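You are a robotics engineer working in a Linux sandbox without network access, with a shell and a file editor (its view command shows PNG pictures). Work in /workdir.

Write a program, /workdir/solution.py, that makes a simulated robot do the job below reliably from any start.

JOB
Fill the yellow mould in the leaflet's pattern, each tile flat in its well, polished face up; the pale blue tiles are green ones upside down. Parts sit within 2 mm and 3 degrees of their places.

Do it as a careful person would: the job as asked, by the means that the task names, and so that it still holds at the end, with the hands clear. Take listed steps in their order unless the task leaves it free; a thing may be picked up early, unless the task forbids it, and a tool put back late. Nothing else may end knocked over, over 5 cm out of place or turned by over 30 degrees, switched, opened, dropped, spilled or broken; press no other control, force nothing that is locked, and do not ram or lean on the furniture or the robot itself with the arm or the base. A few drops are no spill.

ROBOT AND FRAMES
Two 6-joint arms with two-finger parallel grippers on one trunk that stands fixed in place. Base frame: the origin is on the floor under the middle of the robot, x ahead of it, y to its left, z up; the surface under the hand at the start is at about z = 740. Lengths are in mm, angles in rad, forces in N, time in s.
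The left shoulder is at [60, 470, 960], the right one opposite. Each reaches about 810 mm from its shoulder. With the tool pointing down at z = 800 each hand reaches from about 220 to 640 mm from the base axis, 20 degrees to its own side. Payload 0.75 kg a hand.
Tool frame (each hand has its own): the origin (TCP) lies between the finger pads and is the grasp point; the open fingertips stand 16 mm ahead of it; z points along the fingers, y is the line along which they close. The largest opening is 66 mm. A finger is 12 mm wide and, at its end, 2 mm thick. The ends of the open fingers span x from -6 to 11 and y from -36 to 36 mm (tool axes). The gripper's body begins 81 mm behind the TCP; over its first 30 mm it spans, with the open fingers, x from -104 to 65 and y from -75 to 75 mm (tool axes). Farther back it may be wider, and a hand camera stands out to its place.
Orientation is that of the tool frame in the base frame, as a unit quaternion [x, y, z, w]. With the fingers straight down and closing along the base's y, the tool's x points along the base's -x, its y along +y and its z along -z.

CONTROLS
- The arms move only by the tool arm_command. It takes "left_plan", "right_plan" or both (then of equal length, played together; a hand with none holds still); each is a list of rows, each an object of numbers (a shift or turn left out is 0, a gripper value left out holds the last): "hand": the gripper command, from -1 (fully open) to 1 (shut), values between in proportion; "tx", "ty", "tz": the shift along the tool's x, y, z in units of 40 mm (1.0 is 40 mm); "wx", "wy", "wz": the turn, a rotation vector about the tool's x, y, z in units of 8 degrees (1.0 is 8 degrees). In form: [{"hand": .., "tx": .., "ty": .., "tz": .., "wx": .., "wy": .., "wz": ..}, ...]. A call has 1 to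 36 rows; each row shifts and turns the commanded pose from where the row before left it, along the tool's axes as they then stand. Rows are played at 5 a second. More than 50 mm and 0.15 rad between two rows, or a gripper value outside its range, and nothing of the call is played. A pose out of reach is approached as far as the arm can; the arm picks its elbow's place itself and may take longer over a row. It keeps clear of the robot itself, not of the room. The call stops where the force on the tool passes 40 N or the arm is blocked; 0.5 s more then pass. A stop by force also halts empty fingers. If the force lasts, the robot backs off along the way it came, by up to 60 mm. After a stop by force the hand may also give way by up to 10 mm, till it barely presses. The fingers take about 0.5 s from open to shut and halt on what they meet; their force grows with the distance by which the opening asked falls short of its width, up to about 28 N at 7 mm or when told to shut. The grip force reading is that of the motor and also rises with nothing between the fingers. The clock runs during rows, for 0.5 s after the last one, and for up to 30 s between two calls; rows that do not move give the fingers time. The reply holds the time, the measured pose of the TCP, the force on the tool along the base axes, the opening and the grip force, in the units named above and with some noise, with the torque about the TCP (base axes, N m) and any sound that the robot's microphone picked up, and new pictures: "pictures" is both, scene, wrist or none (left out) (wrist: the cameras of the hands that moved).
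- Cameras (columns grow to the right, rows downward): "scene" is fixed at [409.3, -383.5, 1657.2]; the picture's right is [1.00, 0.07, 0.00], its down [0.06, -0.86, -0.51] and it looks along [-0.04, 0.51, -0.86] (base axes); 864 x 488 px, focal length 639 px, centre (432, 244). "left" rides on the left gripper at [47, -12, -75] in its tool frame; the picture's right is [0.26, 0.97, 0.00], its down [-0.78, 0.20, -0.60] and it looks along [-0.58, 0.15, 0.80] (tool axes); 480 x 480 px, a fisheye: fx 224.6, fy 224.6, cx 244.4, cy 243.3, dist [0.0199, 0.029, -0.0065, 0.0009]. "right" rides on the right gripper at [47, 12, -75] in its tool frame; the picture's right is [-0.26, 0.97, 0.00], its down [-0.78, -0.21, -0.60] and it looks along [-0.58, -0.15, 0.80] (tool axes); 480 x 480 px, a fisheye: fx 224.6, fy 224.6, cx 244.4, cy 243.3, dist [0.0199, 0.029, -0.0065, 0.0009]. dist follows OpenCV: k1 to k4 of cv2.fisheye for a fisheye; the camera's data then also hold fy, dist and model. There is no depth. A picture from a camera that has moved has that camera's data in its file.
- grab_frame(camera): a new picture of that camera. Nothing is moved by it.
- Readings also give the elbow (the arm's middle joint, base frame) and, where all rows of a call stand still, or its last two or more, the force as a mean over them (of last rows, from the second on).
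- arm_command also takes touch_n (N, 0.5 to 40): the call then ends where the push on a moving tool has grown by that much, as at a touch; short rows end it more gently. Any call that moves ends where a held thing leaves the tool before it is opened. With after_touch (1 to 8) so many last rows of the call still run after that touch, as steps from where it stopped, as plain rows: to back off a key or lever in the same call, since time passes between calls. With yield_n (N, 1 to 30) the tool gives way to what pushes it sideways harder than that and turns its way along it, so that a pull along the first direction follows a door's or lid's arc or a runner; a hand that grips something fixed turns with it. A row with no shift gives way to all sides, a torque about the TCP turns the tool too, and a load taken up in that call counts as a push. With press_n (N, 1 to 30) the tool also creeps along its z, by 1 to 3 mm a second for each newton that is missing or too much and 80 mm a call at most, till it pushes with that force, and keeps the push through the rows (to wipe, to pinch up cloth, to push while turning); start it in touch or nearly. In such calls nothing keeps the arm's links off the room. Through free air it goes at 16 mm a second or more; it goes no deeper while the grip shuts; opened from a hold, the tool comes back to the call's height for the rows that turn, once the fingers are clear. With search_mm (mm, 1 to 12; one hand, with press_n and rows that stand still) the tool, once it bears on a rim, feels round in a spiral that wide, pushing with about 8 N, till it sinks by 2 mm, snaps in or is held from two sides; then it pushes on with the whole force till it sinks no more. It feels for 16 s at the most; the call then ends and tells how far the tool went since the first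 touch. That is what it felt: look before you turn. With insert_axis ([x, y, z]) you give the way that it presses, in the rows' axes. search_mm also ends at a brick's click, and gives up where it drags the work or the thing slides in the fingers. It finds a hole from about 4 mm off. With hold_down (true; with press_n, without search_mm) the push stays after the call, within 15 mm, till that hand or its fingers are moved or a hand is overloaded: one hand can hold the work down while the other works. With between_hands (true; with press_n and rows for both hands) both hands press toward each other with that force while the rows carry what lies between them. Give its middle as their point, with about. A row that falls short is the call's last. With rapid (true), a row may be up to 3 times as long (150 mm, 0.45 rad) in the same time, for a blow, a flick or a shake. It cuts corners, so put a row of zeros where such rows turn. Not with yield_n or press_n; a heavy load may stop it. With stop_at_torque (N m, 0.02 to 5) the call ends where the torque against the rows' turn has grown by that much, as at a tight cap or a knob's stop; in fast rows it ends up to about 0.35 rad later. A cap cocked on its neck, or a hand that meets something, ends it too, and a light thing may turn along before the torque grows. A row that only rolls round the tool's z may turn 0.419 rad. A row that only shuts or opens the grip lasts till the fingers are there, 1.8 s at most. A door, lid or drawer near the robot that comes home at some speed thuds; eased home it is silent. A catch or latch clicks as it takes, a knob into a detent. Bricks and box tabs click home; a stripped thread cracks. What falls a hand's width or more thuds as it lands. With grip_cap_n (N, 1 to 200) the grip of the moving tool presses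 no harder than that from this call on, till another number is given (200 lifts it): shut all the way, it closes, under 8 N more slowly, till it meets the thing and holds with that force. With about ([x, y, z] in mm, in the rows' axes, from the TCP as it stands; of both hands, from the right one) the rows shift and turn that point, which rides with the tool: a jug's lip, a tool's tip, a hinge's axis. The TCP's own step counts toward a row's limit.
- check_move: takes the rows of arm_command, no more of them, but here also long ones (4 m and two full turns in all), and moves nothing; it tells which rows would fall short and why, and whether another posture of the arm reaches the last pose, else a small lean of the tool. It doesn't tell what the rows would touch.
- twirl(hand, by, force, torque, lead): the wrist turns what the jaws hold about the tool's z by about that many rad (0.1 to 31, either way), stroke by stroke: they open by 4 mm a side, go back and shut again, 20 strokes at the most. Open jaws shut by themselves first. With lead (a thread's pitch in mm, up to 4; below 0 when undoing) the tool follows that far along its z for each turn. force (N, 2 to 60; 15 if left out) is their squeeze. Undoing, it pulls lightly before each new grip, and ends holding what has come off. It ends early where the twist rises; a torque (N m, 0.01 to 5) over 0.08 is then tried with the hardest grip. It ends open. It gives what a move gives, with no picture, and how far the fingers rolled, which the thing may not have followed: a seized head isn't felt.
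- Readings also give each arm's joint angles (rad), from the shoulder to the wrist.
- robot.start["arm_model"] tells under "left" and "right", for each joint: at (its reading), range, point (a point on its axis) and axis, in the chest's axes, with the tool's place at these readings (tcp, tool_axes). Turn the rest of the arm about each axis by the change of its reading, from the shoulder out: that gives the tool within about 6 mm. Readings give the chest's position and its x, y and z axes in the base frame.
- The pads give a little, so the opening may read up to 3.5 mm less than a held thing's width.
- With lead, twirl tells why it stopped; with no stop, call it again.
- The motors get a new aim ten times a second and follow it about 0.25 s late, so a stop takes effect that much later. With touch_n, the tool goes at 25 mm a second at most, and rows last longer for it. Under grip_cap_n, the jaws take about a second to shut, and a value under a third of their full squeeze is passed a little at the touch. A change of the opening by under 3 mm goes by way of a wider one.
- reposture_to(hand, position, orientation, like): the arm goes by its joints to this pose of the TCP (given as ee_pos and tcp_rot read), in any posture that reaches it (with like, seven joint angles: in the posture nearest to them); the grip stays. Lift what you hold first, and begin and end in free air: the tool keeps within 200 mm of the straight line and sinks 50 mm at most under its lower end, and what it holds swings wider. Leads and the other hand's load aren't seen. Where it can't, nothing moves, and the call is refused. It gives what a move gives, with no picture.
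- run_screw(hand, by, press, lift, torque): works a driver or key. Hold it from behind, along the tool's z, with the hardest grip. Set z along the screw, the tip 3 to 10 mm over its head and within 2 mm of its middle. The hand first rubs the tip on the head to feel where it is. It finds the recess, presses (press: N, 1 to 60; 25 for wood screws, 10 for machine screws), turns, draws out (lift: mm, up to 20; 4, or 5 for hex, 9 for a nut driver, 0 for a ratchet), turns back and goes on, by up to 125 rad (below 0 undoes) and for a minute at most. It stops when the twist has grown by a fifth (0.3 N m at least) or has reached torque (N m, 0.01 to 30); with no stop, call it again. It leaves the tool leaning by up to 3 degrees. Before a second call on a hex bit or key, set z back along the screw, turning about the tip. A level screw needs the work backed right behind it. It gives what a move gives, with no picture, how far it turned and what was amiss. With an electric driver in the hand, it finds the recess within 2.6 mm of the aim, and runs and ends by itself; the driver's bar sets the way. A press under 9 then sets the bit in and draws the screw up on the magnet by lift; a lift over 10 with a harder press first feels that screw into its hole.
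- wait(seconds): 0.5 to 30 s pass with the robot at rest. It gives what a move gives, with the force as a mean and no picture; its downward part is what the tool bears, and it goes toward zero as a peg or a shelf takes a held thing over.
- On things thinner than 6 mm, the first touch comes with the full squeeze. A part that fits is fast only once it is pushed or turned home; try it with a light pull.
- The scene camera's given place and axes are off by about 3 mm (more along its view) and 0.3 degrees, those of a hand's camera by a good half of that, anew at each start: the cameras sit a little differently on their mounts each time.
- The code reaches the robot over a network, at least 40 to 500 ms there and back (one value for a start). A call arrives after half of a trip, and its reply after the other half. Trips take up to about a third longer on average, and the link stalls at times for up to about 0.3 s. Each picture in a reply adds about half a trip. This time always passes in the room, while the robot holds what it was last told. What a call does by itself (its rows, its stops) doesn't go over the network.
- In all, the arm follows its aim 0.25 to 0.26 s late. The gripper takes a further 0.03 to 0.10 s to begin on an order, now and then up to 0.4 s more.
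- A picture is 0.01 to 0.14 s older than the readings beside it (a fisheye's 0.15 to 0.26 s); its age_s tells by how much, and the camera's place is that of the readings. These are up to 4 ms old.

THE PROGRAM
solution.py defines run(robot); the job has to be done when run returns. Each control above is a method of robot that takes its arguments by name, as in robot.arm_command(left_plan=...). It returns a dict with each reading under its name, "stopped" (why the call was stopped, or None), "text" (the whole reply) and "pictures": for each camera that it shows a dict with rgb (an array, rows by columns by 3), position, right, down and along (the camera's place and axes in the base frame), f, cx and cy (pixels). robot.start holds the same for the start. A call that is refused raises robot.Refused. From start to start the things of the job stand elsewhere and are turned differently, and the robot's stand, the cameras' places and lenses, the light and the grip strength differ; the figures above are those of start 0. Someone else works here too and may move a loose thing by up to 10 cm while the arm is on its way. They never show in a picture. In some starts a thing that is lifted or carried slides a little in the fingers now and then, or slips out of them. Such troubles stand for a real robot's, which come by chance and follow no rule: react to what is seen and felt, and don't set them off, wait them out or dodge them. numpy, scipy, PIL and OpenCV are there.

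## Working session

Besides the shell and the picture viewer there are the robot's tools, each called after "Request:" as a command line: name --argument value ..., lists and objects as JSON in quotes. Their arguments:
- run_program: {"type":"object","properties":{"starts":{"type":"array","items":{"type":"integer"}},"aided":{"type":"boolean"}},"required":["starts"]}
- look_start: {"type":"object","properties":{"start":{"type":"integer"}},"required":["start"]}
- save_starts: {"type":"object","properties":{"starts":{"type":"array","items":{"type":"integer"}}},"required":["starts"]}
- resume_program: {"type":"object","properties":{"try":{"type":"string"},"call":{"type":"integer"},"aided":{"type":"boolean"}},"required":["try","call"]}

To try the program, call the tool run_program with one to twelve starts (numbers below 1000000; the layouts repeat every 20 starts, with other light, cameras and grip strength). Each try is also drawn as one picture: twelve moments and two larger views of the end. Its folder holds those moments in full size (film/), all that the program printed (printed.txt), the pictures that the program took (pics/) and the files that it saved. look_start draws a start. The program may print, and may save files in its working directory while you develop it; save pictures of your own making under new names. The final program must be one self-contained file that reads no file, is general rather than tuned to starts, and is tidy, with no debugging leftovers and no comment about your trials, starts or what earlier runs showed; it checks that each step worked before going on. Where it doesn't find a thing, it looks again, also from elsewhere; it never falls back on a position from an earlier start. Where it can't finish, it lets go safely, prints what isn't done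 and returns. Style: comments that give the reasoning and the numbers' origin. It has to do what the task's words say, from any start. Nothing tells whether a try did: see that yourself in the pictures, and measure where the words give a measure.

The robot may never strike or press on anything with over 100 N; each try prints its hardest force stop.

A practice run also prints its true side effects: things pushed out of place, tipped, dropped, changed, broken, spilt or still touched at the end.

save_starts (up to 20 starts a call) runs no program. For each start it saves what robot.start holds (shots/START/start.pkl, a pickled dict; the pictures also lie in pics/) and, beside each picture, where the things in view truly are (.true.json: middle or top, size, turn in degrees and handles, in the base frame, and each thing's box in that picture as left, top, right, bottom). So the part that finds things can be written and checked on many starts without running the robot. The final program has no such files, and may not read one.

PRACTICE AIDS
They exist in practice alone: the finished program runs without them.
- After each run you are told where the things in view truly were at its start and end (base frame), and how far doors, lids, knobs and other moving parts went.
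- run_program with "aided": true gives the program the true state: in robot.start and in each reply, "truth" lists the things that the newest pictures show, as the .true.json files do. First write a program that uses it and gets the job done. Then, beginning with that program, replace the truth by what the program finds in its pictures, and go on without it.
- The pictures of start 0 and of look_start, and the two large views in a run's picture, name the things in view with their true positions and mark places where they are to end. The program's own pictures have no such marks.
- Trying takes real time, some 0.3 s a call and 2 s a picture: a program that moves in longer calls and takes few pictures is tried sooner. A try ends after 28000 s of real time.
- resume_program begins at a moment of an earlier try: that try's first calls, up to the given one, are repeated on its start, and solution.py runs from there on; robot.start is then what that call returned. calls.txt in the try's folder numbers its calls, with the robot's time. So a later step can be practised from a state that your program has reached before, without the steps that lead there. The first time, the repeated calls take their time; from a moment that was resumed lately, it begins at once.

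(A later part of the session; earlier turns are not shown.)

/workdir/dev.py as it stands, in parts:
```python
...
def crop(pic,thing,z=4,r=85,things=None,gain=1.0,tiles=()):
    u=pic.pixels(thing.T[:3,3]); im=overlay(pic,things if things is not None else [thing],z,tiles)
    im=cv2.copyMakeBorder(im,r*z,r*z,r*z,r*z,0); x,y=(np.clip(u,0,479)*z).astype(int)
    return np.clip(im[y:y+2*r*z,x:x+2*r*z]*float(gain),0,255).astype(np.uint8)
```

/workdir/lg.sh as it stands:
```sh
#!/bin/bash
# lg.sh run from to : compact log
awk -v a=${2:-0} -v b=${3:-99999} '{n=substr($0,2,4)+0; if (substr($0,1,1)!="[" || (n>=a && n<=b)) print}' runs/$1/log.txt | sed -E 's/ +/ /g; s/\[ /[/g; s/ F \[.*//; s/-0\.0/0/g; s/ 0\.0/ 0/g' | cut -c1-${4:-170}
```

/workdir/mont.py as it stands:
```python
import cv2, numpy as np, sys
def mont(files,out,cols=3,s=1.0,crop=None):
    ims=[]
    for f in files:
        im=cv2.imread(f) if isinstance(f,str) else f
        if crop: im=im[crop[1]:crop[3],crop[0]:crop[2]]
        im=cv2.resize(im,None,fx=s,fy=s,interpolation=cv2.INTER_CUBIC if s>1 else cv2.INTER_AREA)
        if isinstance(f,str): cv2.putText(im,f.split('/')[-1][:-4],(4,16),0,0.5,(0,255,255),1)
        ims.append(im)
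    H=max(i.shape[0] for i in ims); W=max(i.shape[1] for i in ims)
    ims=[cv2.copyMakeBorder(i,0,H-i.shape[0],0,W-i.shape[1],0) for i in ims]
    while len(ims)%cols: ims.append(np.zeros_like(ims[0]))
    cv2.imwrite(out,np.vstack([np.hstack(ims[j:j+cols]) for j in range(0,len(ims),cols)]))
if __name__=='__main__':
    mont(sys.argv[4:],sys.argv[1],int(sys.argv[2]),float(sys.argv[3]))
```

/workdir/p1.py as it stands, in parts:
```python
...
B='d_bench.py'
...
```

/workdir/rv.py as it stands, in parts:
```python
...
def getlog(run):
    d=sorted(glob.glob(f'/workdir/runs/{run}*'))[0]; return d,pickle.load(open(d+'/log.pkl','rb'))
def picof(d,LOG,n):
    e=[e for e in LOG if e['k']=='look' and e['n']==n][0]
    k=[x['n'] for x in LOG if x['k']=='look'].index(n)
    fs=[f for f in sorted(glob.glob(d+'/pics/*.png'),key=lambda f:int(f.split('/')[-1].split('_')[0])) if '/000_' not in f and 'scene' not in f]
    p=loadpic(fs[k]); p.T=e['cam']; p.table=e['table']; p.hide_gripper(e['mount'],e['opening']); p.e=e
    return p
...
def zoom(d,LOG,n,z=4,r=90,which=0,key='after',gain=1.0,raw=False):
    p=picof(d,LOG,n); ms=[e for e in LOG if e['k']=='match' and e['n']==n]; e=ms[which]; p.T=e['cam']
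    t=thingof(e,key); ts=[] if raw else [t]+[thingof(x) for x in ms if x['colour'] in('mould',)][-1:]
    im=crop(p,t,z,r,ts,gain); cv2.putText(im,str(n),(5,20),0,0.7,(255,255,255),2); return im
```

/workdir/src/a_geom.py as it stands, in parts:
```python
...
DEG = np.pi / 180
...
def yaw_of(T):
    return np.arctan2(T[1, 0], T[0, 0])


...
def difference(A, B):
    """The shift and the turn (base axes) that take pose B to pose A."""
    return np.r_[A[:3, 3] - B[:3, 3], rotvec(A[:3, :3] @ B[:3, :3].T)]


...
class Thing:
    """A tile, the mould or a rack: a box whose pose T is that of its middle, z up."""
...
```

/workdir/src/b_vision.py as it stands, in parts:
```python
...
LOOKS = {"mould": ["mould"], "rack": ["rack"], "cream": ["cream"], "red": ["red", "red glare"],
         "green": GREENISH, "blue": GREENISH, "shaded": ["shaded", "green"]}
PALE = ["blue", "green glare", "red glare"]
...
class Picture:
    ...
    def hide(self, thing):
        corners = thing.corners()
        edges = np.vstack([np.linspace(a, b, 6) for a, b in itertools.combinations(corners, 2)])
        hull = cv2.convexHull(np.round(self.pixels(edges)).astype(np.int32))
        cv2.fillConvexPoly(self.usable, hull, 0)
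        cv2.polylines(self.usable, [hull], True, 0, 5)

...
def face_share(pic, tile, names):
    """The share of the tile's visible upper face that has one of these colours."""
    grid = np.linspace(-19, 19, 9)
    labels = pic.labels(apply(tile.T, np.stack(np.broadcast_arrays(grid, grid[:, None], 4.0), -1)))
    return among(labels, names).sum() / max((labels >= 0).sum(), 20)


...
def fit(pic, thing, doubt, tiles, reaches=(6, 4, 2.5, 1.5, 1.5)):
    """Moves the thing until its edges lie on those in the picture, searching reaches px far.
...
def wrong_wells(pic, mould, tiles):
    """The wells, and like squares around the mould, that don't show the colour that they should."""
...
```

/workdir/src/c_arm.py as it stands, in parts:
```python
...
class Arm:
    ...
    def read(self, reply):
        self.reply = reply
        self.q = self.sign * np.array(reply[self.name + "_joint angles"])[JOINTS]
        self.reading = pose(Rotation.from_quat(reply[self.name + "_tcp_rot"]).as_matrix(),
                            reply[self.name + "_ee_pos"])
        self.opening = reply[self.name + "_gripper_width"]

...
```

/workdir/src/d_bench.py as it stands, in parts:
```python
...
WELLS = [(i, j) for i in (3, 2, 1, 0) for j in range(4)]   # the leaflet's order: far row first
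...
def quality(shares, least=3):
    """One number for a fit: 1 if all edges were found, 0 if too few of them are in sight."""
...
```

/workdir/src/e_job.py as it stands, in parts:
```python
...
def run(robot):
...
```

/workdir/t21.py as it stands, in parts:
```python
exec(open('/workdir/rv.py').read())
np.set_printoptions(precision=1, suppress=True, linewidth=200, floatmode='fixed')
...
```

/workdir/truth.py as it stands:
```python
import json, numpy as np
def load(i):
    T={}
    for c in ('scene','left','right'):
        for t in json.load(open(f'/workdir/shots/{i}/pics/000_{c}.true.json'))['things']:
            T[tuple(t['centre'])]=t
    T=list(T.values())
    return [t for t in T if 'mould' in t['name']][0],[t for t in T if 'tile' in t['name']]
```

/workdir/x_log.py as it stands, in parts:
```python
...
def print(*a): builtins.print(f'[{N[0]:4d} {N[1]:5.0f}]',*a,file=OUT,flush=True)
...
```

View /workdir/v/a.png

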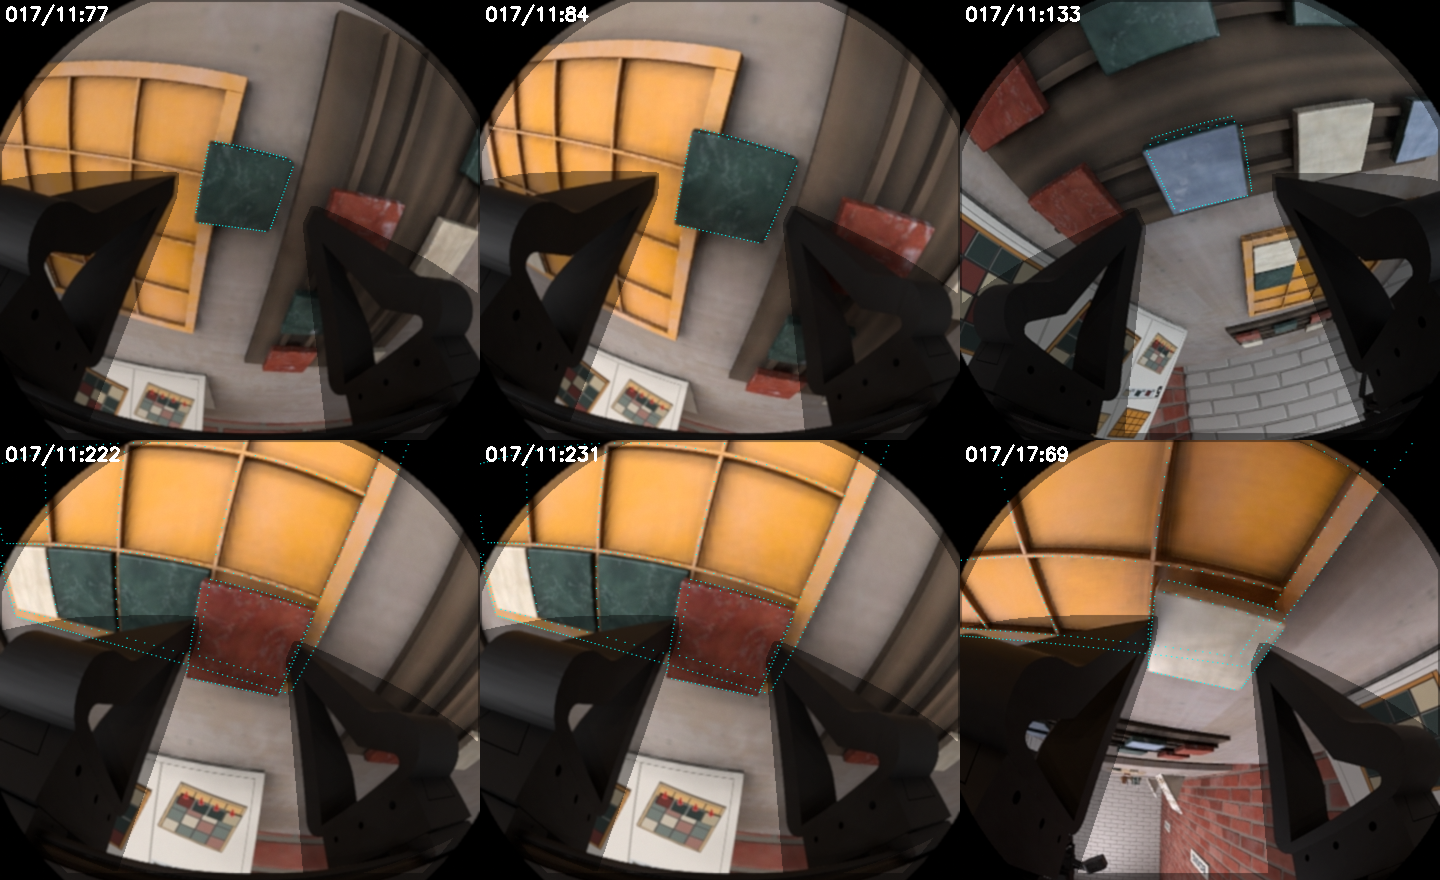

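```bash
cd /workdir && cat dev.py | head -40; cat >> rv.py <<'EOF'
PAT=dict(zip(WELLS,[dict(R='red',G='green',C='cream')[c] for c in 'CGGRGCRGGRCGRGGC']))
def thingof(e,key='after'):
    t=Thing(e['colour'],e[key]); t.filled={w:Thing(PAT[w],np.eye(4)) for w in e['filled']}; return t
def replay(run,n,which=-1):
    d,L=getlog(run.replace('/','_start')+'/'); p=picof(d,L,n); ms=[e for e in L if e['k']=='match' and e['n']==n]
    for h in ms:
        if h['held']: p.T=h['cam']; hh=h
    if any(h['held'] for h in ms) and not ms[which]['held']: p.hide(thingof(hh))
    e=ms[which]; p.T=e['cam']; return p,e,thingof(e,'before')
EOF
cat > t64.py <<'EOF'
exec(open('/workdir/rv.py').read())
np.set_printoptions(precision=2,suppress=True,linewidth=150)
for a in sys.argv[1:]:
    r,n=a.split(':'); p,e,t=replay(r,int(n),-2); print(a,e['colour'],e['score'],e['reach'])
    for reaches in [(5,3,2,1.5,1.5),(10,7,4,2.5,1.5,1.5)]:
        t.T=e['before']; s=fit(p,t,e['doubt'],e['loose'],reaches); d=difference(t.T,e['before'])
        print('  ',s,round(quality(s,2),2),d[:3],d[3:]/DEG, wrong_wells(p,t,e['loose']) if t.kind=='mould' else (face_share(p,t,PALE),face_share(p,t,LOOKS[t.colour])))
EOF
OMP_NUM_THREADS=1 python3 t64.py 017/11:133 017/11:222 017/11:231 017/17:69
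```

```text
import pickle, json, glob, sys, time
for f in sorted(glob.glob('/workdir/src/[a-y]_*.py')): exec(compile(open(f).read(),f,'exec'))
np.set_printoptions(precision=2, suppress=True, linewidth=170)
from mont import mont
from truth import load
def start(i): return pickle.load(open(f'/workdir/shots/{i}/start.pkl','rb'))
def loadpic(f):
    d=json.load(open(f[:-4]+'.json')); d['rgb']=cv2.imread(f)[...,::-1].copy(); return Picture(d)

def overlay(pic,things,s=2,tiles=()):
    im=pic.rgb[...,::-1]*(0.6+0.4*pic.usable[...,None]); im=cv2.resize(im.astype(np.uint8),None,fx=s,fy=s,interpolation=cv2.INTER_CUBIC)
    for t in things:
        r=outline(t,apply(inv(t.T),pic.T[:3,3])); P=apply(t.T,r[:,:3]); k=~hidden(P,pic.T[:3,3],[x for x in tiles if x is not t])
        for u in pic.pixels(P[k]): cv2.circle(im,tuple(int(((a+.5)*s-.5)*16) for a in u),10,(255,255,0),-1,cv2.LINE_AA,4)
    return im
def logpic(e,s=0):
    p=Picture(start(s)['pictures'][e['arm']]); p.rgb=e['rgb'].astype(np.float32); p.T=e['cam']; p.table=e['table']; p.hide_gripper(e['mount'],e['opening']); return p
def crop(pic,thing,z=4,r=85,things=None,gain=1.0,tiles=()):
    u=pic.pixels(thing.T[:3,3]); im=overlay(pic,things if things is not None else [thing],z,tiles)
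    im=cv2.copyMakeBorder(im,r*z,r*z,r*z,r*z,0); x,y=(np.clip(u,0,479)*z).astype(int)
    return np.clip(im[y:y+2*r*z,x:x+2*r*z]*float(gain),0,255).astype(np.uint8)Traceback (most recent call last):
  File "/workdir/t64.py", line 4, in <module>
    r,n=a.split(':'); p,e,t=replay(r,int(n),-2); print(a,e['colour'],e['score'],e['reach'])
                            ~~~~~~^^^^^^^^^^^^^
  File "<string>", line 31, in replay
  File "<string>", line 4, in getlog
NotADirectoryError: [Errno 20] Not a directory: '/workdir/runs/017_start11/calls.txt/log.pkl'
```

```bash
cd /workdir && sed -i "s|d=sorted(glob.glob(f'/workdir/runs/{run}\*'))\[0\]|d=f'/workdir/runs/{run}'.rstrip('/')|" rv.py && OMP_NUM_THREADS=1 python3 t64.py 017/11:133 017/11:222 017/11:231 017/17:69
```

```text
017/11:133 blue 0.4034090909090909 30
   [1.   1.   1.   0.05  nan  nan  nan  nan] 0.4 [ 2.67  0.78 -0.52] [-0.01 -0.54 -0.04] (np.float64(1.0), np.float64(1.0))
   [1.   0.77 1.   0.    nan  nan  nan  nan] 0.35 [ 2.73  1.22 -0.67] [-0.33 -0.37 -0.16] (np.float64(1.0), np.float64(1.0))
017/11:222 mould 0.4590804597701149 0
   [ nan 1.    nan  nan 0.88 0.96  nan 0.17] 0.46 [-0.05  0.61 -0.52] [-0.09  0.15  0.08] []
   [ nan 1.    nan  nan 0.88 0.96  nan 0.17] 0.46 [-0.05  0.61 -0.52] [-0.09  0.15  0.08] []
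017/11:231 mould 0.4655459770114942 0
   [ nan 1.    nan  nan 0.93 0.96  nan 0.17] 0.47 [ 0.29 -0.03 -0.09] [-0.1   0.18  0.16] []
   [ nan 1.    nan  nan 0.93 0.96  nan 0.17] 0.47 [ 0.29 -0.03 -0.09] [-0.1   0.17  0.16] []
017/17:69 mould 0.41374680306905376 0
   [0.94  nan  nan  nan 0.35 0.75  nan  nan] 0.41 [-0.35  0.46  0.18] [0.01 0.03 0.24] []
   [0.97  nan  nan  nan 0.25 0.71  nan  nan] 0.35 [-0.39  0.42  0.21] [0.09 0.01 0.31] []
```

```bash
cd /workdir && cat > t65.py <<'EOF'
exec(open('/workdir/rv.py').read())
from collections import defaultdict
S=defaultdict(list); B=[]
for d in sorted(glob.glob(f'runs/{sys.argv[1]}_start*')):
    L=pickle.load(open(d+'/log.pkl','rb'))
    for e in L:
        if e['k']=='match' and e['colour'] in('mould','rack'): S[e['colour'],e['reach']].append((e['score'],d.split('start')[1],e['n']))
        if e['k']=='play' and 'goal' in e:
            way=np.linalg.norm((e['goal']-e['pose0'])[:3,3]); m=np.linalg.norm((e['goal']-e['pose'])[:3,3])
            if m>max(4,0.7*way): B.append((d.split('start')[1],e['n'],round(way,1),round(m,1),(e['pose']-e['goal'])[:3,3].round(1).tolist()))
for k,v in sorted(S.items()):
    v.sort(); print(k,len(v),np.percentile([x[0] for x in v],[2,10,50]),[f'{s:.2f} {a}:{n}' for s,a,n in v[:8]])
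for b in B: print(b)
EOF
OMP_NUM_THREADS=1 python3 t65.py 017; cat > t66.py <<'EOF'
exec(open('/workdir/rv.py').read())
ims=[]
for a in sys.argv[1:]:
    r,n=a.split(':'); p,e,t=replay(r,int(n),-1); fit(p,t,e['doubt'],e['loose'],(5,3,2,1.5,1.5))
    ims+= [crop(p,t,4,80),crop(p,t,4,80,[])]
mont(ims,'v/a.png',2,1)
EOF
OMP_NUM_THREADS=1 python3 t66.py 017/11:133
```

```text
('mould', 0) 341 [0.62 0.72 0.9 ] ['0.41 17:69', '0.46 11:222', '0.47 11:231', '0.55 17:105', '0.57 18:428', '0.59 18:439', '0.61 13:110', '0.62 11:177']
('mould', 10) 128 [0.62 0.75 0.93] ['0.59 11:528', '0.62 1:592', '0.62 11:278', '0.63 1:468', '0.64 1:708', '0.68 18:468', '0.69 11:381', '0.73 17:481']
('mould', 20) 1 [0.94 0.94 0.94] ['0.94 1:382']
('mould', 30) 140 [0.69 0.77 0.93] ['0.61 11:594', '0.66 11:171', '0.67 17:490', '0.69 18:424', '0.69 13:213', '0.70 18:494', '0.71 7:381', '0.73 11:614']
('mould', 60) 36 [0.63 0.71 0.84] ['0.50 11:163', '0.68 11:235', '0.69 11:226', '0.71 11:69', '0.71 11:90', '0.73 17:49', '0.75 11:139', '0.75 18:330']
('mould', 110) 3 [0.42 0.42 0.46] ['0.41 17:69', '0.46 11:222', '0.47 11:231']
('rack', 20) 23 [0.31 0.79 0.9 ] ['0.00 11:237', '0.70 11:204', '0.79 11:437', '0.79 13:366', '0.80 1:616', '0.81 11:580', '0.83 13:287', '0.83 0:137']
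('rack', 60) 38 [0.79 0.8  0.98] ['0.79 11:92', '0.79 11:245', '0.80 18:14', '0.80 11:71', '0.80 11:141', '0.80 11:165', '0.80 11:9', '0.82 13:9']
('rack', 130) 1 [0. 0. 0.] ['0.00 11:237']
('0', 316, np.float64(1.1), np.float64(5.4), [2.9, 0.8, 4.4])
('0', 504, np.float64(4.2), np.float64(5.4), [-3.5, 2.7, -3.2])
('1', 83, np.float64(3.4), np.float64(4.0), [2.9, 2.2, 1.6])
('1', 141, np.float64(4.5), np.float64(5.9), [3.0, 3.8, -3.3])
('1', 251, np.float64(1.2), np.float64(5.0), [2.9, 2.8, 2.9])
('1', 568, np.float64(3.0), np.float64(4.7), [2.3, -1.3, -3.9])
('1', 571, np.float64(4.2), np.float64(5.1), [-0.9, -1.9, -4.6])
('1', 577, np.float64(5.0), np.float64(4.0), [0.5, 2.6, 3.0])
('1', 578, np.float64(4.0), np.float64(4.0), [0.5, 2.9, 2.7])
('1', 582, np.float64(6.9), np.float64(6.1), [1.9, -3.8, -4.3])
('11', 81, np.float64(7.8), np.float64(7.9), [3.3, -0.7, 7.1])
('11', 82, np.float64(7.9), np.float64(7.9), [3.4, -0.7, 7.0])
('11', 83, np.float64(7.9), np.float64(7.9), [3.7, -0.7, 6.9])
('11', 359, np.float64(4.6), np.float64(4.2), [3.4, 0.8, 2.3])
('13', 138, np.float64(3.8), np.float64(4.1), [3.3, 2.6, -0.1])
('17', 388, np.float64(5.1), np.float64(4.1), [3.7, -1.7, -0.0])
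('17', 468, np.float64(2.3), np.float64(5.5), [-0.4, -3.9, -3.9])
('17', 498, np.float64(3.5), np.float64(5.2), [-0.0, -4.7, -2.1])
('18', 437, np.float64(4.1), np.float64(4.4), [-1.6, -1.6, -3.7])
('18', 446, np.float64(6.0), np.float64(4.5), [-2.1, -1.2, -3.8])
('18', 457, np.float64(6.1), np.float64(5.2), [-1.1, -2.2, -4.5])
('2', 27, np.float64(3.8), np.float64(4.7), [-1.6, -2.4, -3.6])
('2', 344, np.float64(2.5), np.float64(4.7), [-2.0, -0.7, -4.2])
('7', 235, np.float64(3.9), np.float64(5.1), [1.0, 1.9, 4.7])
('7', 236, np.float64(8.4), np.float64(7.0), [-0.3, -2.0, -6.7])
('7', 238, np.float64(2.1), np.float64(4.3), [-0.7, -1.5, -4.0])
('7', 413, np.float64(5.6), np.float64(4.0), [3.1, -0.6, 2.4])
('7', 414, np.float64(4.0), np.float64(4.1), [3.2, -0.4, 2.5])
('7', 418, np.float64(5.5), np.float64(6.3), [-2.7, -1.0, -5.6])
('7', 422, np.float64(4.6), np.float64(4.2), [0.1, 1.8, 3.8])
```

View /workdir/v/a.png

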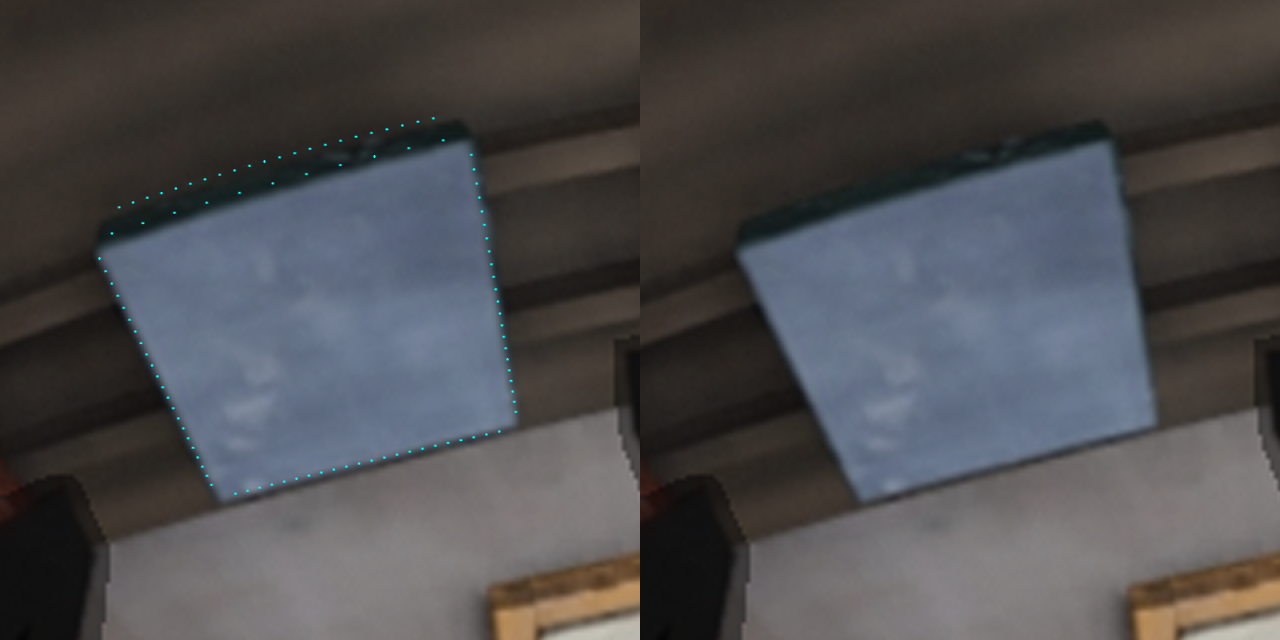

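```bash
cd /workdir && cat > t67.py <<'EOF'
exec(open('/workdir/rv.py').read())
for d in sorted(glob.glob(f'runs/{sys.argv[1]}')):
    L=pickle.load(open(d+'/log.pkl','rb')); o=[]
    for e in L:
        if e['k']=='misfit': T=e['mould']; o.append(f"{e['n']}:{T[0,3]:.0f},{T[1,3]:.0f},{yaw_of(T)/DEG:.0f}")
    print(d[5:],' '.join(o))
EOF
python3 t67.py '017_start*'; python3 sm.py 017_start1/ | cut -c1-330
```

```text
017_start0 41:405,219,8 93:405,219,8 113:404,220,9 163:403,221,9 203:401,219,8 224:401,221,8 246:399,223,8 283:400,222,8 304:397,221,8 360:393,222,7 379:394,223,7 402:393,223,8 434:390,224,7 473:389,224,7 516:383,226,7 540:383,228,7
017_start1 200:405,191,4 236:403,191,4 288:402,193,3 335:399,194,3 372:405,194,3 409:399,194,3 435:398,195,3 468:396,194,3 489:401,194,3 512:400,194,3 532:396,195,3 555:395,195,3 592:392,194,2 655:400,195,2 681:395,196,2 708:393,196,1
017_start11 56:383,215,-7 130:381,216,-7 194:379,216,-7 278:379,217,-7 314:378,217,-7 335:377,219,-7 355:376,220,-7 381:376,219,-7 426:376,219,-7 464:376,221,-7 488:375,221,-7 528:374,220,-7 547:368,222,-7 605:371,222,-7 625:372,222,-7 655:372,222,-7
017_start13 37:483,205,24 60:483,205,25 83:481,205,25 119:481,213,25 162:477,209,25 184:477,209,25 202:475,209,25 224:475,210,25 275:473,210,24 316:472,215,25 334:472,213,24 356:471,213,24 412:468,214,23 446:468,214,23 483:467,213,23 506:467,212,23
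017_start17 114:400,104,3 140:398,106,4 179:396,108,4 200:396,109,4 229:396,108,4 248:393,111,4 272:390,111,4 317:389,116,4 372:386,115,4 395:392,115,3 416:388,117,3 454:387,117,4 481:387,118,4 512:389,115,4 540:385,117,3 560:384,117,4
017_start18 61:380,136,-12 81:381,144,-14 117:380,145,-14 178:378,155,-13 200:379,155,-13 221:378,156,-13 244:377,156,-13 281:375,155,-13 315:380,158,-13 357:376,156,-13 377:376,156,-13 414:376,158,-13 468:377,169,-14 505:377,162,-14 543:377,162,-14 569:376,161,-15
017_start2 45:369,61,-7 85:367,64,-8 123:364,66,-8 145:363,68,-7 169:358,66,-6 194:367,65,-8 214:363,70,-7 233:361,71,-7 273:356,71,-7 293:357,71,-7 317:364,64,-8 338:361,71,-8 364:356,74,-7 401:364,64,-8 421:362,65,-8 446:358,66,-8
017_start7 34:420,123,-2 56:416,130,-2 76:413,132,-1 95:412,133,-1 132:413,132,-1 151:413,133,-1 174:411,133,-2 214:410,134,-1 248:415,131,-1 307:414,129,-1 331:408,134,-2 370:405,138,-2 394:409,136,-2 431:406,134,-2 459:404,137,-2 480:403,137,-3
 #0 recover #4 survey !7 mould 60 0.90 [-7.3 5.0 0.1] !12 rack 60 1.00 [6.7 7.3 0.1] loose 16 #12 straddle #38 drawn [-58.1 51.7 0.0] [0.0 0.0 0.4]
38 66s (3, 0) cream cream left -35: g5.8 H47:0.75[1.2,-0.2,2.7,-0.0,-0.5,0.1] . #47 trouble: the tile has slid up between the fingers #47 recover H51:0.90[1.3,0.0,-0.8,0.7,2.3,0.5] . #51 set_down
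60 108s (3, 0) cream cream left 0: g4.6 . <-2.2,-1.7,4.7|0.1> H78:0.83[0.3,-1.4,-0.9,1.9,-0.5,0.3] !78 mould 0 0.67 [-0.6 1.4 0.1] <0.1,-1.8,-4.7|0.2> <0.3,-1.8,-3.7|-0.1> <-5.8,-1.5,4.8|0.3> <-3.2,-1.4,3.7|0.0> <0.0,-2.1,-5.1|-0.5> <0.5,-1.8,-2.4|-0.1> H101:0.84[0.1,-0.3,-0.2,2.0,0.8,0.4] <-2.5,-3.1,4.2|0.4> <0.5,-2.3,-2.9|-0.3
173 255s (3, 0) cream cream left 0: g4.7 . <-3.4,0.2,3.6|0.3> <-3.2,-1.8,3.8|-0.0> <-0.1,0.3,-2.9|0.3> M[0,0],1.11
200 299s (3, 1) green blue right 0: g4.9 #207 hand_over H209:0.91[-0.2,-0.8,0.4,1.3,0.3,0.7] !212 shaded 40 0.82 [15.1 -0.5 15.7] g4.5 . <-2.8,-2.4,5.2|0.1> H232:0.81[-0.4,-0.0,0.5,-0.1,0.6,0.2] <0.2,0.1,-3.1|0.7> M[0,0],1.11
236 365s (3, 2) green blue right 0: !239 blue 30 0.67 [-1.2 2.6 -0.7] !243 blue 0 0.62 [-2.2 0.7 0.5] !248 blue 0 0.59 [-0.1 -0.1 0.6] !253 blue 0 0.60 [-0.0 0.2 0.1] !256 blue 0 0.65 [0.1 -0.1 -0.2] g3.9 #258 hand_over H261:0.75[0.0,-1.6,1.8,-0.0,-0.3,0.9] !264 shaded 40 0.87 [14.6 2.7 14.3] g3.9 H277:0.83[-0.0,-0.0,0.1,0.4,0.8
288 452s (3, 3) red red RELAY right -5: g4.9 #295 set_down
304 486s (3, 3) red red left 0: g5.4 . <-2.9,-1.7,2.6|0.2> H322:0.80[-1.1,-0.1,1.2,-0.3,0.0,-0.6] <0.9,0.2,-1.1|-0.6> <-3.8,-1.4,3.1|-0.1> H331:0.79[-1.1,-0.3,0.8,-0.5,-1.0,-0.4] <0.8,-0.1,-2.4|-0.5> M[0,0],1.11
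335 530s (2, 0) green blue right 0: g5.0 #342 hand_over H344:0.88[0.0,-2.0,2.3,-1.2,0.3,0.3] !347 shaded 40 0.87 [13.3 2.4 14.2] g5.2 . <-1.1,-2.0,2.4|0.3> <0.5,-0.0,-2.5|0.0> M[0,0],11.1
372 596s (2, 1) cream cream RELAY right -10: !375 cream 30 0.00 [0.0 0.0 0.0] g5.2 #380 set_down H382:0.83[1.1,0.5,-0.3,0.3,0.5,0.2] !382 mould 20 0.94 [-7.9 1.5 1.3]
387 627s (2, 1) cream cream left -5: !390 cream 30 1.00 [8.4 0.8 -0.2] g4.4 . <-1.2,-2.0,3.0|0.2> <-0.2,0.1,-3.2|0.4> M[0,0],1..1
409 667s (2, 2) red red left 0: !411 red 30 1.00 [12.3 -3.4 0.5] g3.1 H422:0.94[0.0,0.1,1.1,-0.1,0.4,0.1] . <-1.7,-2.3,2.9|-0.1> <-0.3,0.3,-2.7|0.4> M[0,0],1.11
435 707s (2, 3) green green left 0: g5.4 . <-3.7,-3.3,2.8|0.2> H464:0.88[-0.7,-0.3,0.9,-0.4,0.2,-0.4] <0.7,-0.0,-2.3|-0.7> !468 mould 10 0.63 [-0.6 0.4 1.0] M[0,0],1.11
468 752s (1, 0) green green left 0: g3.7 H477:0.90[-0.0,-2.1,0.9,-0.4,0.2,-0.2] . <-2.5,-3.0,4.4|0.2> H485:0.63[-0.1,-0.0,0.1,0.5,-0.4,-0.1] <-0.3,0.2,-2.4|0.1> M[0,0],11.1
489 788s (1, 1) red red left 0: g4.2 H499:0.92[-0.1,-0.2,0.7,-0.3,0.2,-0.4] . <-2.9,-2.9,4.0|-0.1> H508:0.81[-0.3,0.2,0.1,0.2,-1.2,0.0] <-0.1,0.5,-3.6|0.3> M[0,0],11.1
512 826s (1, 2) cream cream left 0: g5.4 . H523:0.66[0.2,-0.1,-0.0,0.4,-0.1,-0.0] <-2.8,-1.7,3.4|0.0> H528:0.60[-0.1,-0.0,0.0,0.0,-0.1,0.1] <0.2,0.1,-1.9|0.4> M[0,0],1.11
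532 860s (1, 3) green green left 0: g4.0 . <-1.6,-1.8,5.2|0.4> H551:0.79[-0.4,0.1,0.3,-0.4,0.2,0.1] <0.3,0.3,-2.4|0.1> M[0,0],1.11
555 893s (0, 0) red red right -20: !558 red 30 0.86 [-8.6 0.0 2.1] g4.7 H565:0.95[-0.2,-1.1,0.9,-0.6,0.4,0.2] . <-5.5,-2.5,0.3|-0.2> H573:1.00[-0.3,-0.3,0.4,-0.3,-0.3,-0.2] <-1.3,-3.0,2.3|-0.3> H580:0.97[0.3,0.2,-0.3,0.3,0.3,0.1] <0.5,4.1,-0.6|0.1> <-2.2,-1.9,3.0|-0.1> <0.2,0.6,-2.4|0.2> !592 mould 10 0.62 [-0.3 0.2 -0.6] M[0,0]
592 949s (0, 1) green green RELAY right 0: g3.9 #602 set_down
608 978s (0, 1) green green RELAY right -10: !610 green 30 1.00 [-10.1 -0.1 1.0] g4.9 #614 set_down
621 1002s (0, 1) green green left -10: !624 green 30 1.00 [13.0 2.3 0.3] g3.6 !641 mould 30 0.92 [7.6 0.7 -0.7] . <-2.8,-3.8,3.0|0.3> <-0.1,-0.5,-2.5|0.9> M[0,0],1..1
655 1056s (0, 2) green green left 0: !657 green 30 1.00 [13.9 -1.3 0.5] g5.0 H669:0.70[-0.0,-0.0,-0.1,0.4,-0.0,0.2] . <-3.5,-1.2,2.3|0.1> <0.0,0.2,-3.5|0.3> M[0,0],1.11
681 1096s (0, 3) cream cream left 0: g4.9 . <-4.5,-1.8,3.5|-0.1> <-3.8,-1.1,2.1|-0.2> <0.3,-0.0,-3.9|0.1> !708 mould 10 0.64 [-1.4 0.5 -0.4] M[0,0],1.11 #708 check_all #710 withdraw
```

```bash
cd /workdir && ./lg.sh 017_start1 66 130 170 | grep -v "match mould"; sed -n '/^\[ *6[0-9]/p;/^\[ *7[0-9]/p' runs/017_start1/log.txt | grep step | sed -E 's/.* F //' | tr '\n' ' '
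```

```text
[66 118] match cream 0 0.83 [0 0 0.2] [-0.1 -0.1 -0.1]
[67 120] gripped 46.9 depth 4.6
[68 121] step [0.0 0 25.0] miss [0.3 -0.2 -1.8] [-0.2 -0.3 -0.2]
[68 121] insert
[70 125] state [5.4 -4.4] h 65.0 [-0.6 -0.5 0.1] depth 4.5
[71 127] step [7.6 2.9 -53.4] miss [0.7 0.5 2.5] [0 -0.2 0.1]
[72 128] step [-0.7 -0.5 -11.0] miss [0.5 0.8 1.3] [0.1 0 0.1]
[73 128] state [-2.2 -1.7] h 4.7 [0.1 -0.1 0.1] depth 4.5
[74 130] step [-0.2 -0.4 -7.5] miss [-0.3 0.8 -1.5] [0.4 0.2 0.1]
[75 131] step [0.3 -0.8 1.5] miss [-0.9 0.3 -1.2] [0.1 0.6 0.3]
[76 133] step [0.9 -0.3 1.2] miss [1.2 0.2 -0.7] [0.1 -0.1 0.1]
[77 134] step [-5.1 2.8 0.2] miss [1.2 -0.1 -0.9] [0.1 0 0.2]
[78 134] match cream held 0 0.83 [0.3 -1.4 -0.9] [1.9 -0.5 0.3]
[78 134] state [0.1 -1.8] h -4.7 [1.8 -0.8 0.2] depth 3.6
[79 136] step [-1.6 3.8 1.8] miss [0.1 -0.9 -0.8] [0.3 -0.1 0]
[80 136] state [0.3 -1.8] h -3.7 [0.3 -0.2 -0.1] depth 3.6
[81 138] step [0.0 0 7.2] miss [-0.1 -0.5 -2.0] [-0.1 0.2 0]
[82 139] step [2.9 0.6 2.0] miss [2.2 2.5 0.8] [-0.1 -0.1 0.4]
[83 140] step [-2.2 -2.5 -0.8] miss [2.9 2.2 1.6] [-0.2 -0.2 0.4]
[84 142] step [-2.9 -2.2 -1.6] miss [2.9 2.0 1.6] [-0.2 -0.2 0.4]
[85 142] state [-5.8 -1.5] h 4.8 [-0.2 -0.1 0.3] depth 3.6
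[86 144] step [-3.4 -1.5 -1.4] miss [-0.2 2.7 -2.4] [0.1 0.3 0.1]
[87 145] step [0.2 -2.7 2.4] miss [1.8 1.1 0.4] [0.0 0 0]
[88 146] step [-1.8 -1.1 -0.4] miss [1.2 0.8 -0.1] [0 0.2 -0.1]
[89 146] state [-3.2 -1.4] h 3.7 [0.1 0.2 0] depth 3.6
[90 148] step [-1.2 -0.8 -6.4] miss [1.1 1.6 2.0] [0 -0.3 -0.1]
[91 150] step [-1.1 -1.6 -2.0] miss [0.2 0.4 0.3] [-0.2 -0.2 -0.1]
[92 151] step [-4.2 2.6 -0.8] miss [0.5 0 -2.6] [-0.1 0.1 0.1]
[93 152] step [-0.5 0 2.6] miss [0.3 0.2 -2.4] [0.0 0.3 0]
[94 154] step [-0.3 -0.2 2.4] miss [-0.5 1.3 -1.9] [0.4 0.4 0]
[95 154] state [0.0 -2.1] h -5.1 [0.4 0.2 -0.5] depth 3.6
[96 155] step [-2.0 3.7 2.1] miss [0.4 -1.8 0.5] [-0.1 -0.1 0]
[97 157] step [-0.4 1.8 -0.5] miss [-0.8 -0.6 0.7] [0.1 0.4 -0.1]
[98 157] state [0.5 -1.8] h -2.4 [0.3 0.4 -0.1] depth 3.6
[99 159] step [0.0 0 5.9] miss [0.8 -1.4 -1.3] [-0.1 0.1 0.1]
[100 160] step [1.9 1.5 1.6] miss [0.4 -0.8 -0.4] [0.1 -0.1 -0.1]
[101 160] match cream held 0 0.84 [0.1 -0.3 -0.2] [2.0 0.8 0.4]
[101 160] state [-2.5 -3.1] h 4.2 [2.3 0.5 0.4] depth 3.6
[102 162] step [-1.2 1.8 -5.9] miss [0.9 -0.7 0] [0.0 0.1 0.3]
[103 163] step [-4.9 3.7 -0.5] miss [0.5 -0.5 0.8] [-0.2 -0.3 0.2]
[104 163] state [0.5 -2.3] h -2.9 [-0.4 -0.4 -0.3] depth 3.6
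[105 165] step [-1.3 3.5 -0.7] miss [-2.1 -0.8 0.6] [0.2 0 -0.3]
[106 166] step [2.1 0.8 -0.6] miss [0 -0.5 1.1] [-0.4 0 0.3]
[107 166] state [-1.0 -2.9] h -2.3 [-0.5 -0.1 0.2] depth 3.6
[108 169] step [0.0 0 5.8] miss [0 -0.2 0] [0.2 0.2 -0.1]
[109 170] step [1.2 0.7 -0.2] miss [0.1 0.3 0.8] [-0.2 0 0.1]
[110 170] state [-2.8 -2.2] h 4.3 [-0.2 0.1 0.3] depth 3.6
[111 172] step [-1.0 -0.2 -7.2] miss [2.1 0.4 3.6] [-0.2 -0.3 0.3]
[112 173] step [-2.1 -0.4 -3.6] miss [1.7 0.1 0.9] [-0.1 -0.2 0.2]
[113 174] step [-5.7 2.8 -1.4] miss [0.3 0.2 -1.4] [-0.3 0 -0.2]
[114 176] step [-0.3 -0.2 1.4] miss [-0.3 1.2 -1.3] [0.1 0.2 -0.2]
[115 177] step [0.3 -1.2 1.3] miss [-0.2 1.2 -1.0] [0.1 0.2 -0.1]
[116 177] state [0.1 -2.6] h -4.2 [0.1 0.2 -0.6] depth 3.6
[117 179] step [-2.0 4.1 1.1] miss [0.6 -1.6 -0.3] [0.1 0.1 -0.3]
[118 180] step [-0.6 1.6 0.3] miss [0.6 -1.4 -0.2] [0 0 0.1]
[119 182] step [-0.6 1.4 0.2] miss [0.7 -1.4 -0.4] [-0.1 -0.1 0.1]
[120 182] state [0.2 -2.4] h -3.6 [0 -0.1 -0.2] depth 3.6
[121 183] step [0.0 0 7.1] miss [2.0 -1.6 -0.1] [-0.1 -0.1 0.1]
[122 185] step [0.6 2.1 0.1] miss [0.8 0.4 -0.6] [0.0 -0.1 0.2]
[123 185] state [-3.2 -2.1] h 3.1 [0.1 0 0.5] depth 3.6
[124 187] step [-1.3 -0.3 -5.9] miss [0.3 0.7 1.7] [-0.2 -0.1 0.5]
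[125 188] step [-0.3 -0.7 -1.7] miss [0.8 -0.9 1.1] [-0.4 -0.3 0]
[126 190] step [-0.8 0.9 -1.1] miss [-0.2 -0.5 0.7] [-0.2 -0.1 0]
[127 191] step [-3.8 3.4 -1.2] miss [-0.4 -2.5 -0.3] [-0.3 -0.2 -0.3]
[128 192] step [0.4 2.5 0.3] miss [-1.1 -2.5 -0.6] [-0.2 0.1 -0.2]
[129 193] step [1.1 2.5 0.6] miss [-1.1 -2.4 -0.1] [-0.1 0.2 -0.1]
[130 193] state [-1.0 -2.4] h -3.5 [-0.1 0.1 1.2] depth 3.6
[ 4.4 -5.4 -6.5] [-7.2  1.1  3.5] [ 6.9 -2.1 -5.5] [ 1.0  0.1 -6.1] [-11.5   8.7   2.8] [-5.5  4.6  3.0] [-5.4  4.9  3.2] [-4.9  4.0 -4.0] [10.3 -9.2 -3.6] [ 9.0 -8.1 -4.8] [ 13.9 -13.7  -5.8] [-0.6 -0.5 -6.1] [0.8 0.8 3.0] [ -7.0 -10.8   2.6] [ 2.8  4.0 -5.6] [1.5 0.1 4.1] [ 0.5  0.3 -6.8] [-1.5 -2.2  2.0] [0.6 1.2 2.6] [ -9.4 -12.2   2.9] [ 9.8 14.6 -3.8] [-12.9  14.9   1.3] [ 1.1 -1.4  4.1] [-13.4  14.1   3.3] [ 2.3 -4.0  2.0] [-2.6  1.2  1.3] [ 1.4 -3.2 -2.7] [-0.5  1.1 -5.6] [ 7.4 -9.9 -5.4] [-5.3  6.0  1.3] [  8.0 -10.6  -5.6] [-2.9  2.8  2.2] [0.3 1.1 3.3] [ 3.4 -5.2 -6.7] [ 0.3 -1.3  5.7] [ 5.8 -6.5 -5.8] [-4.3  5.1  2.4] [ 5.2 -7.2 -5.2] [0.1 1.3 3.3] [ 0.8 -0.4 -5.6] [-3.4  6.6  1.9] [-8.9 14.7  2.2] [-4.6  8.1  3.6] [ 6.4 -9.5 -5.2] [  9.3 -17.0  -4.2] [  9.2 -16.1  -4.5] [-0.6  0.2 -6.4] [ 3.0 -1.2  3.5] [-0.7  2.9  3.3] [-2.0  4.3  2.7] [ 6.1 -5.7 -6.5] [-0.7  1.5  3.3] [-3.2  4.1  1.6] [ 0.8  0.2 -6.4] [ 5.8 -5.1 -4.6] [ 0.5 -0.8  2.8] [ 9.6 -1.1 -5.2] [-8.8  1.5  2.2] [-0.6  1.9 -7.3] [-0.1 -2.0  2.6] [-6.3  2.3  3.2] [ 6.3 -2.9 -6.1] [-2.3  3.9  3.0] [-3.9  4.2  4.3] [ 3.1 -2.1 -6.9] [ 0.7 -1.0  3.8] [ 5.7 -6.5 -6.4] [-3.6  1.3  5.0] [-1.9  0.6 -7.1] [-7.0  1.1  2.1] [ 1.5 -0.9 -4.4] 
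```

```bash
cd /workdir && cat > t68.py <<'EOF'
exec(open('/workdir/rv.py').read())
ims=[]
for a in sys.argv[1:]:
    r,n=a.split(':'); d,L=getlog(r.replace('/','_start')); ims+=[zoom(d,L,int(n),4,95,0),zoom(d,L,int(n),4,95,0,raw=True)]
mont(ims,'v/a.png',2,1)
EOF
OMP_NUM_THREADS=1 python3 t68.py 017/1:120 && echo ok
```

```text
ok
```

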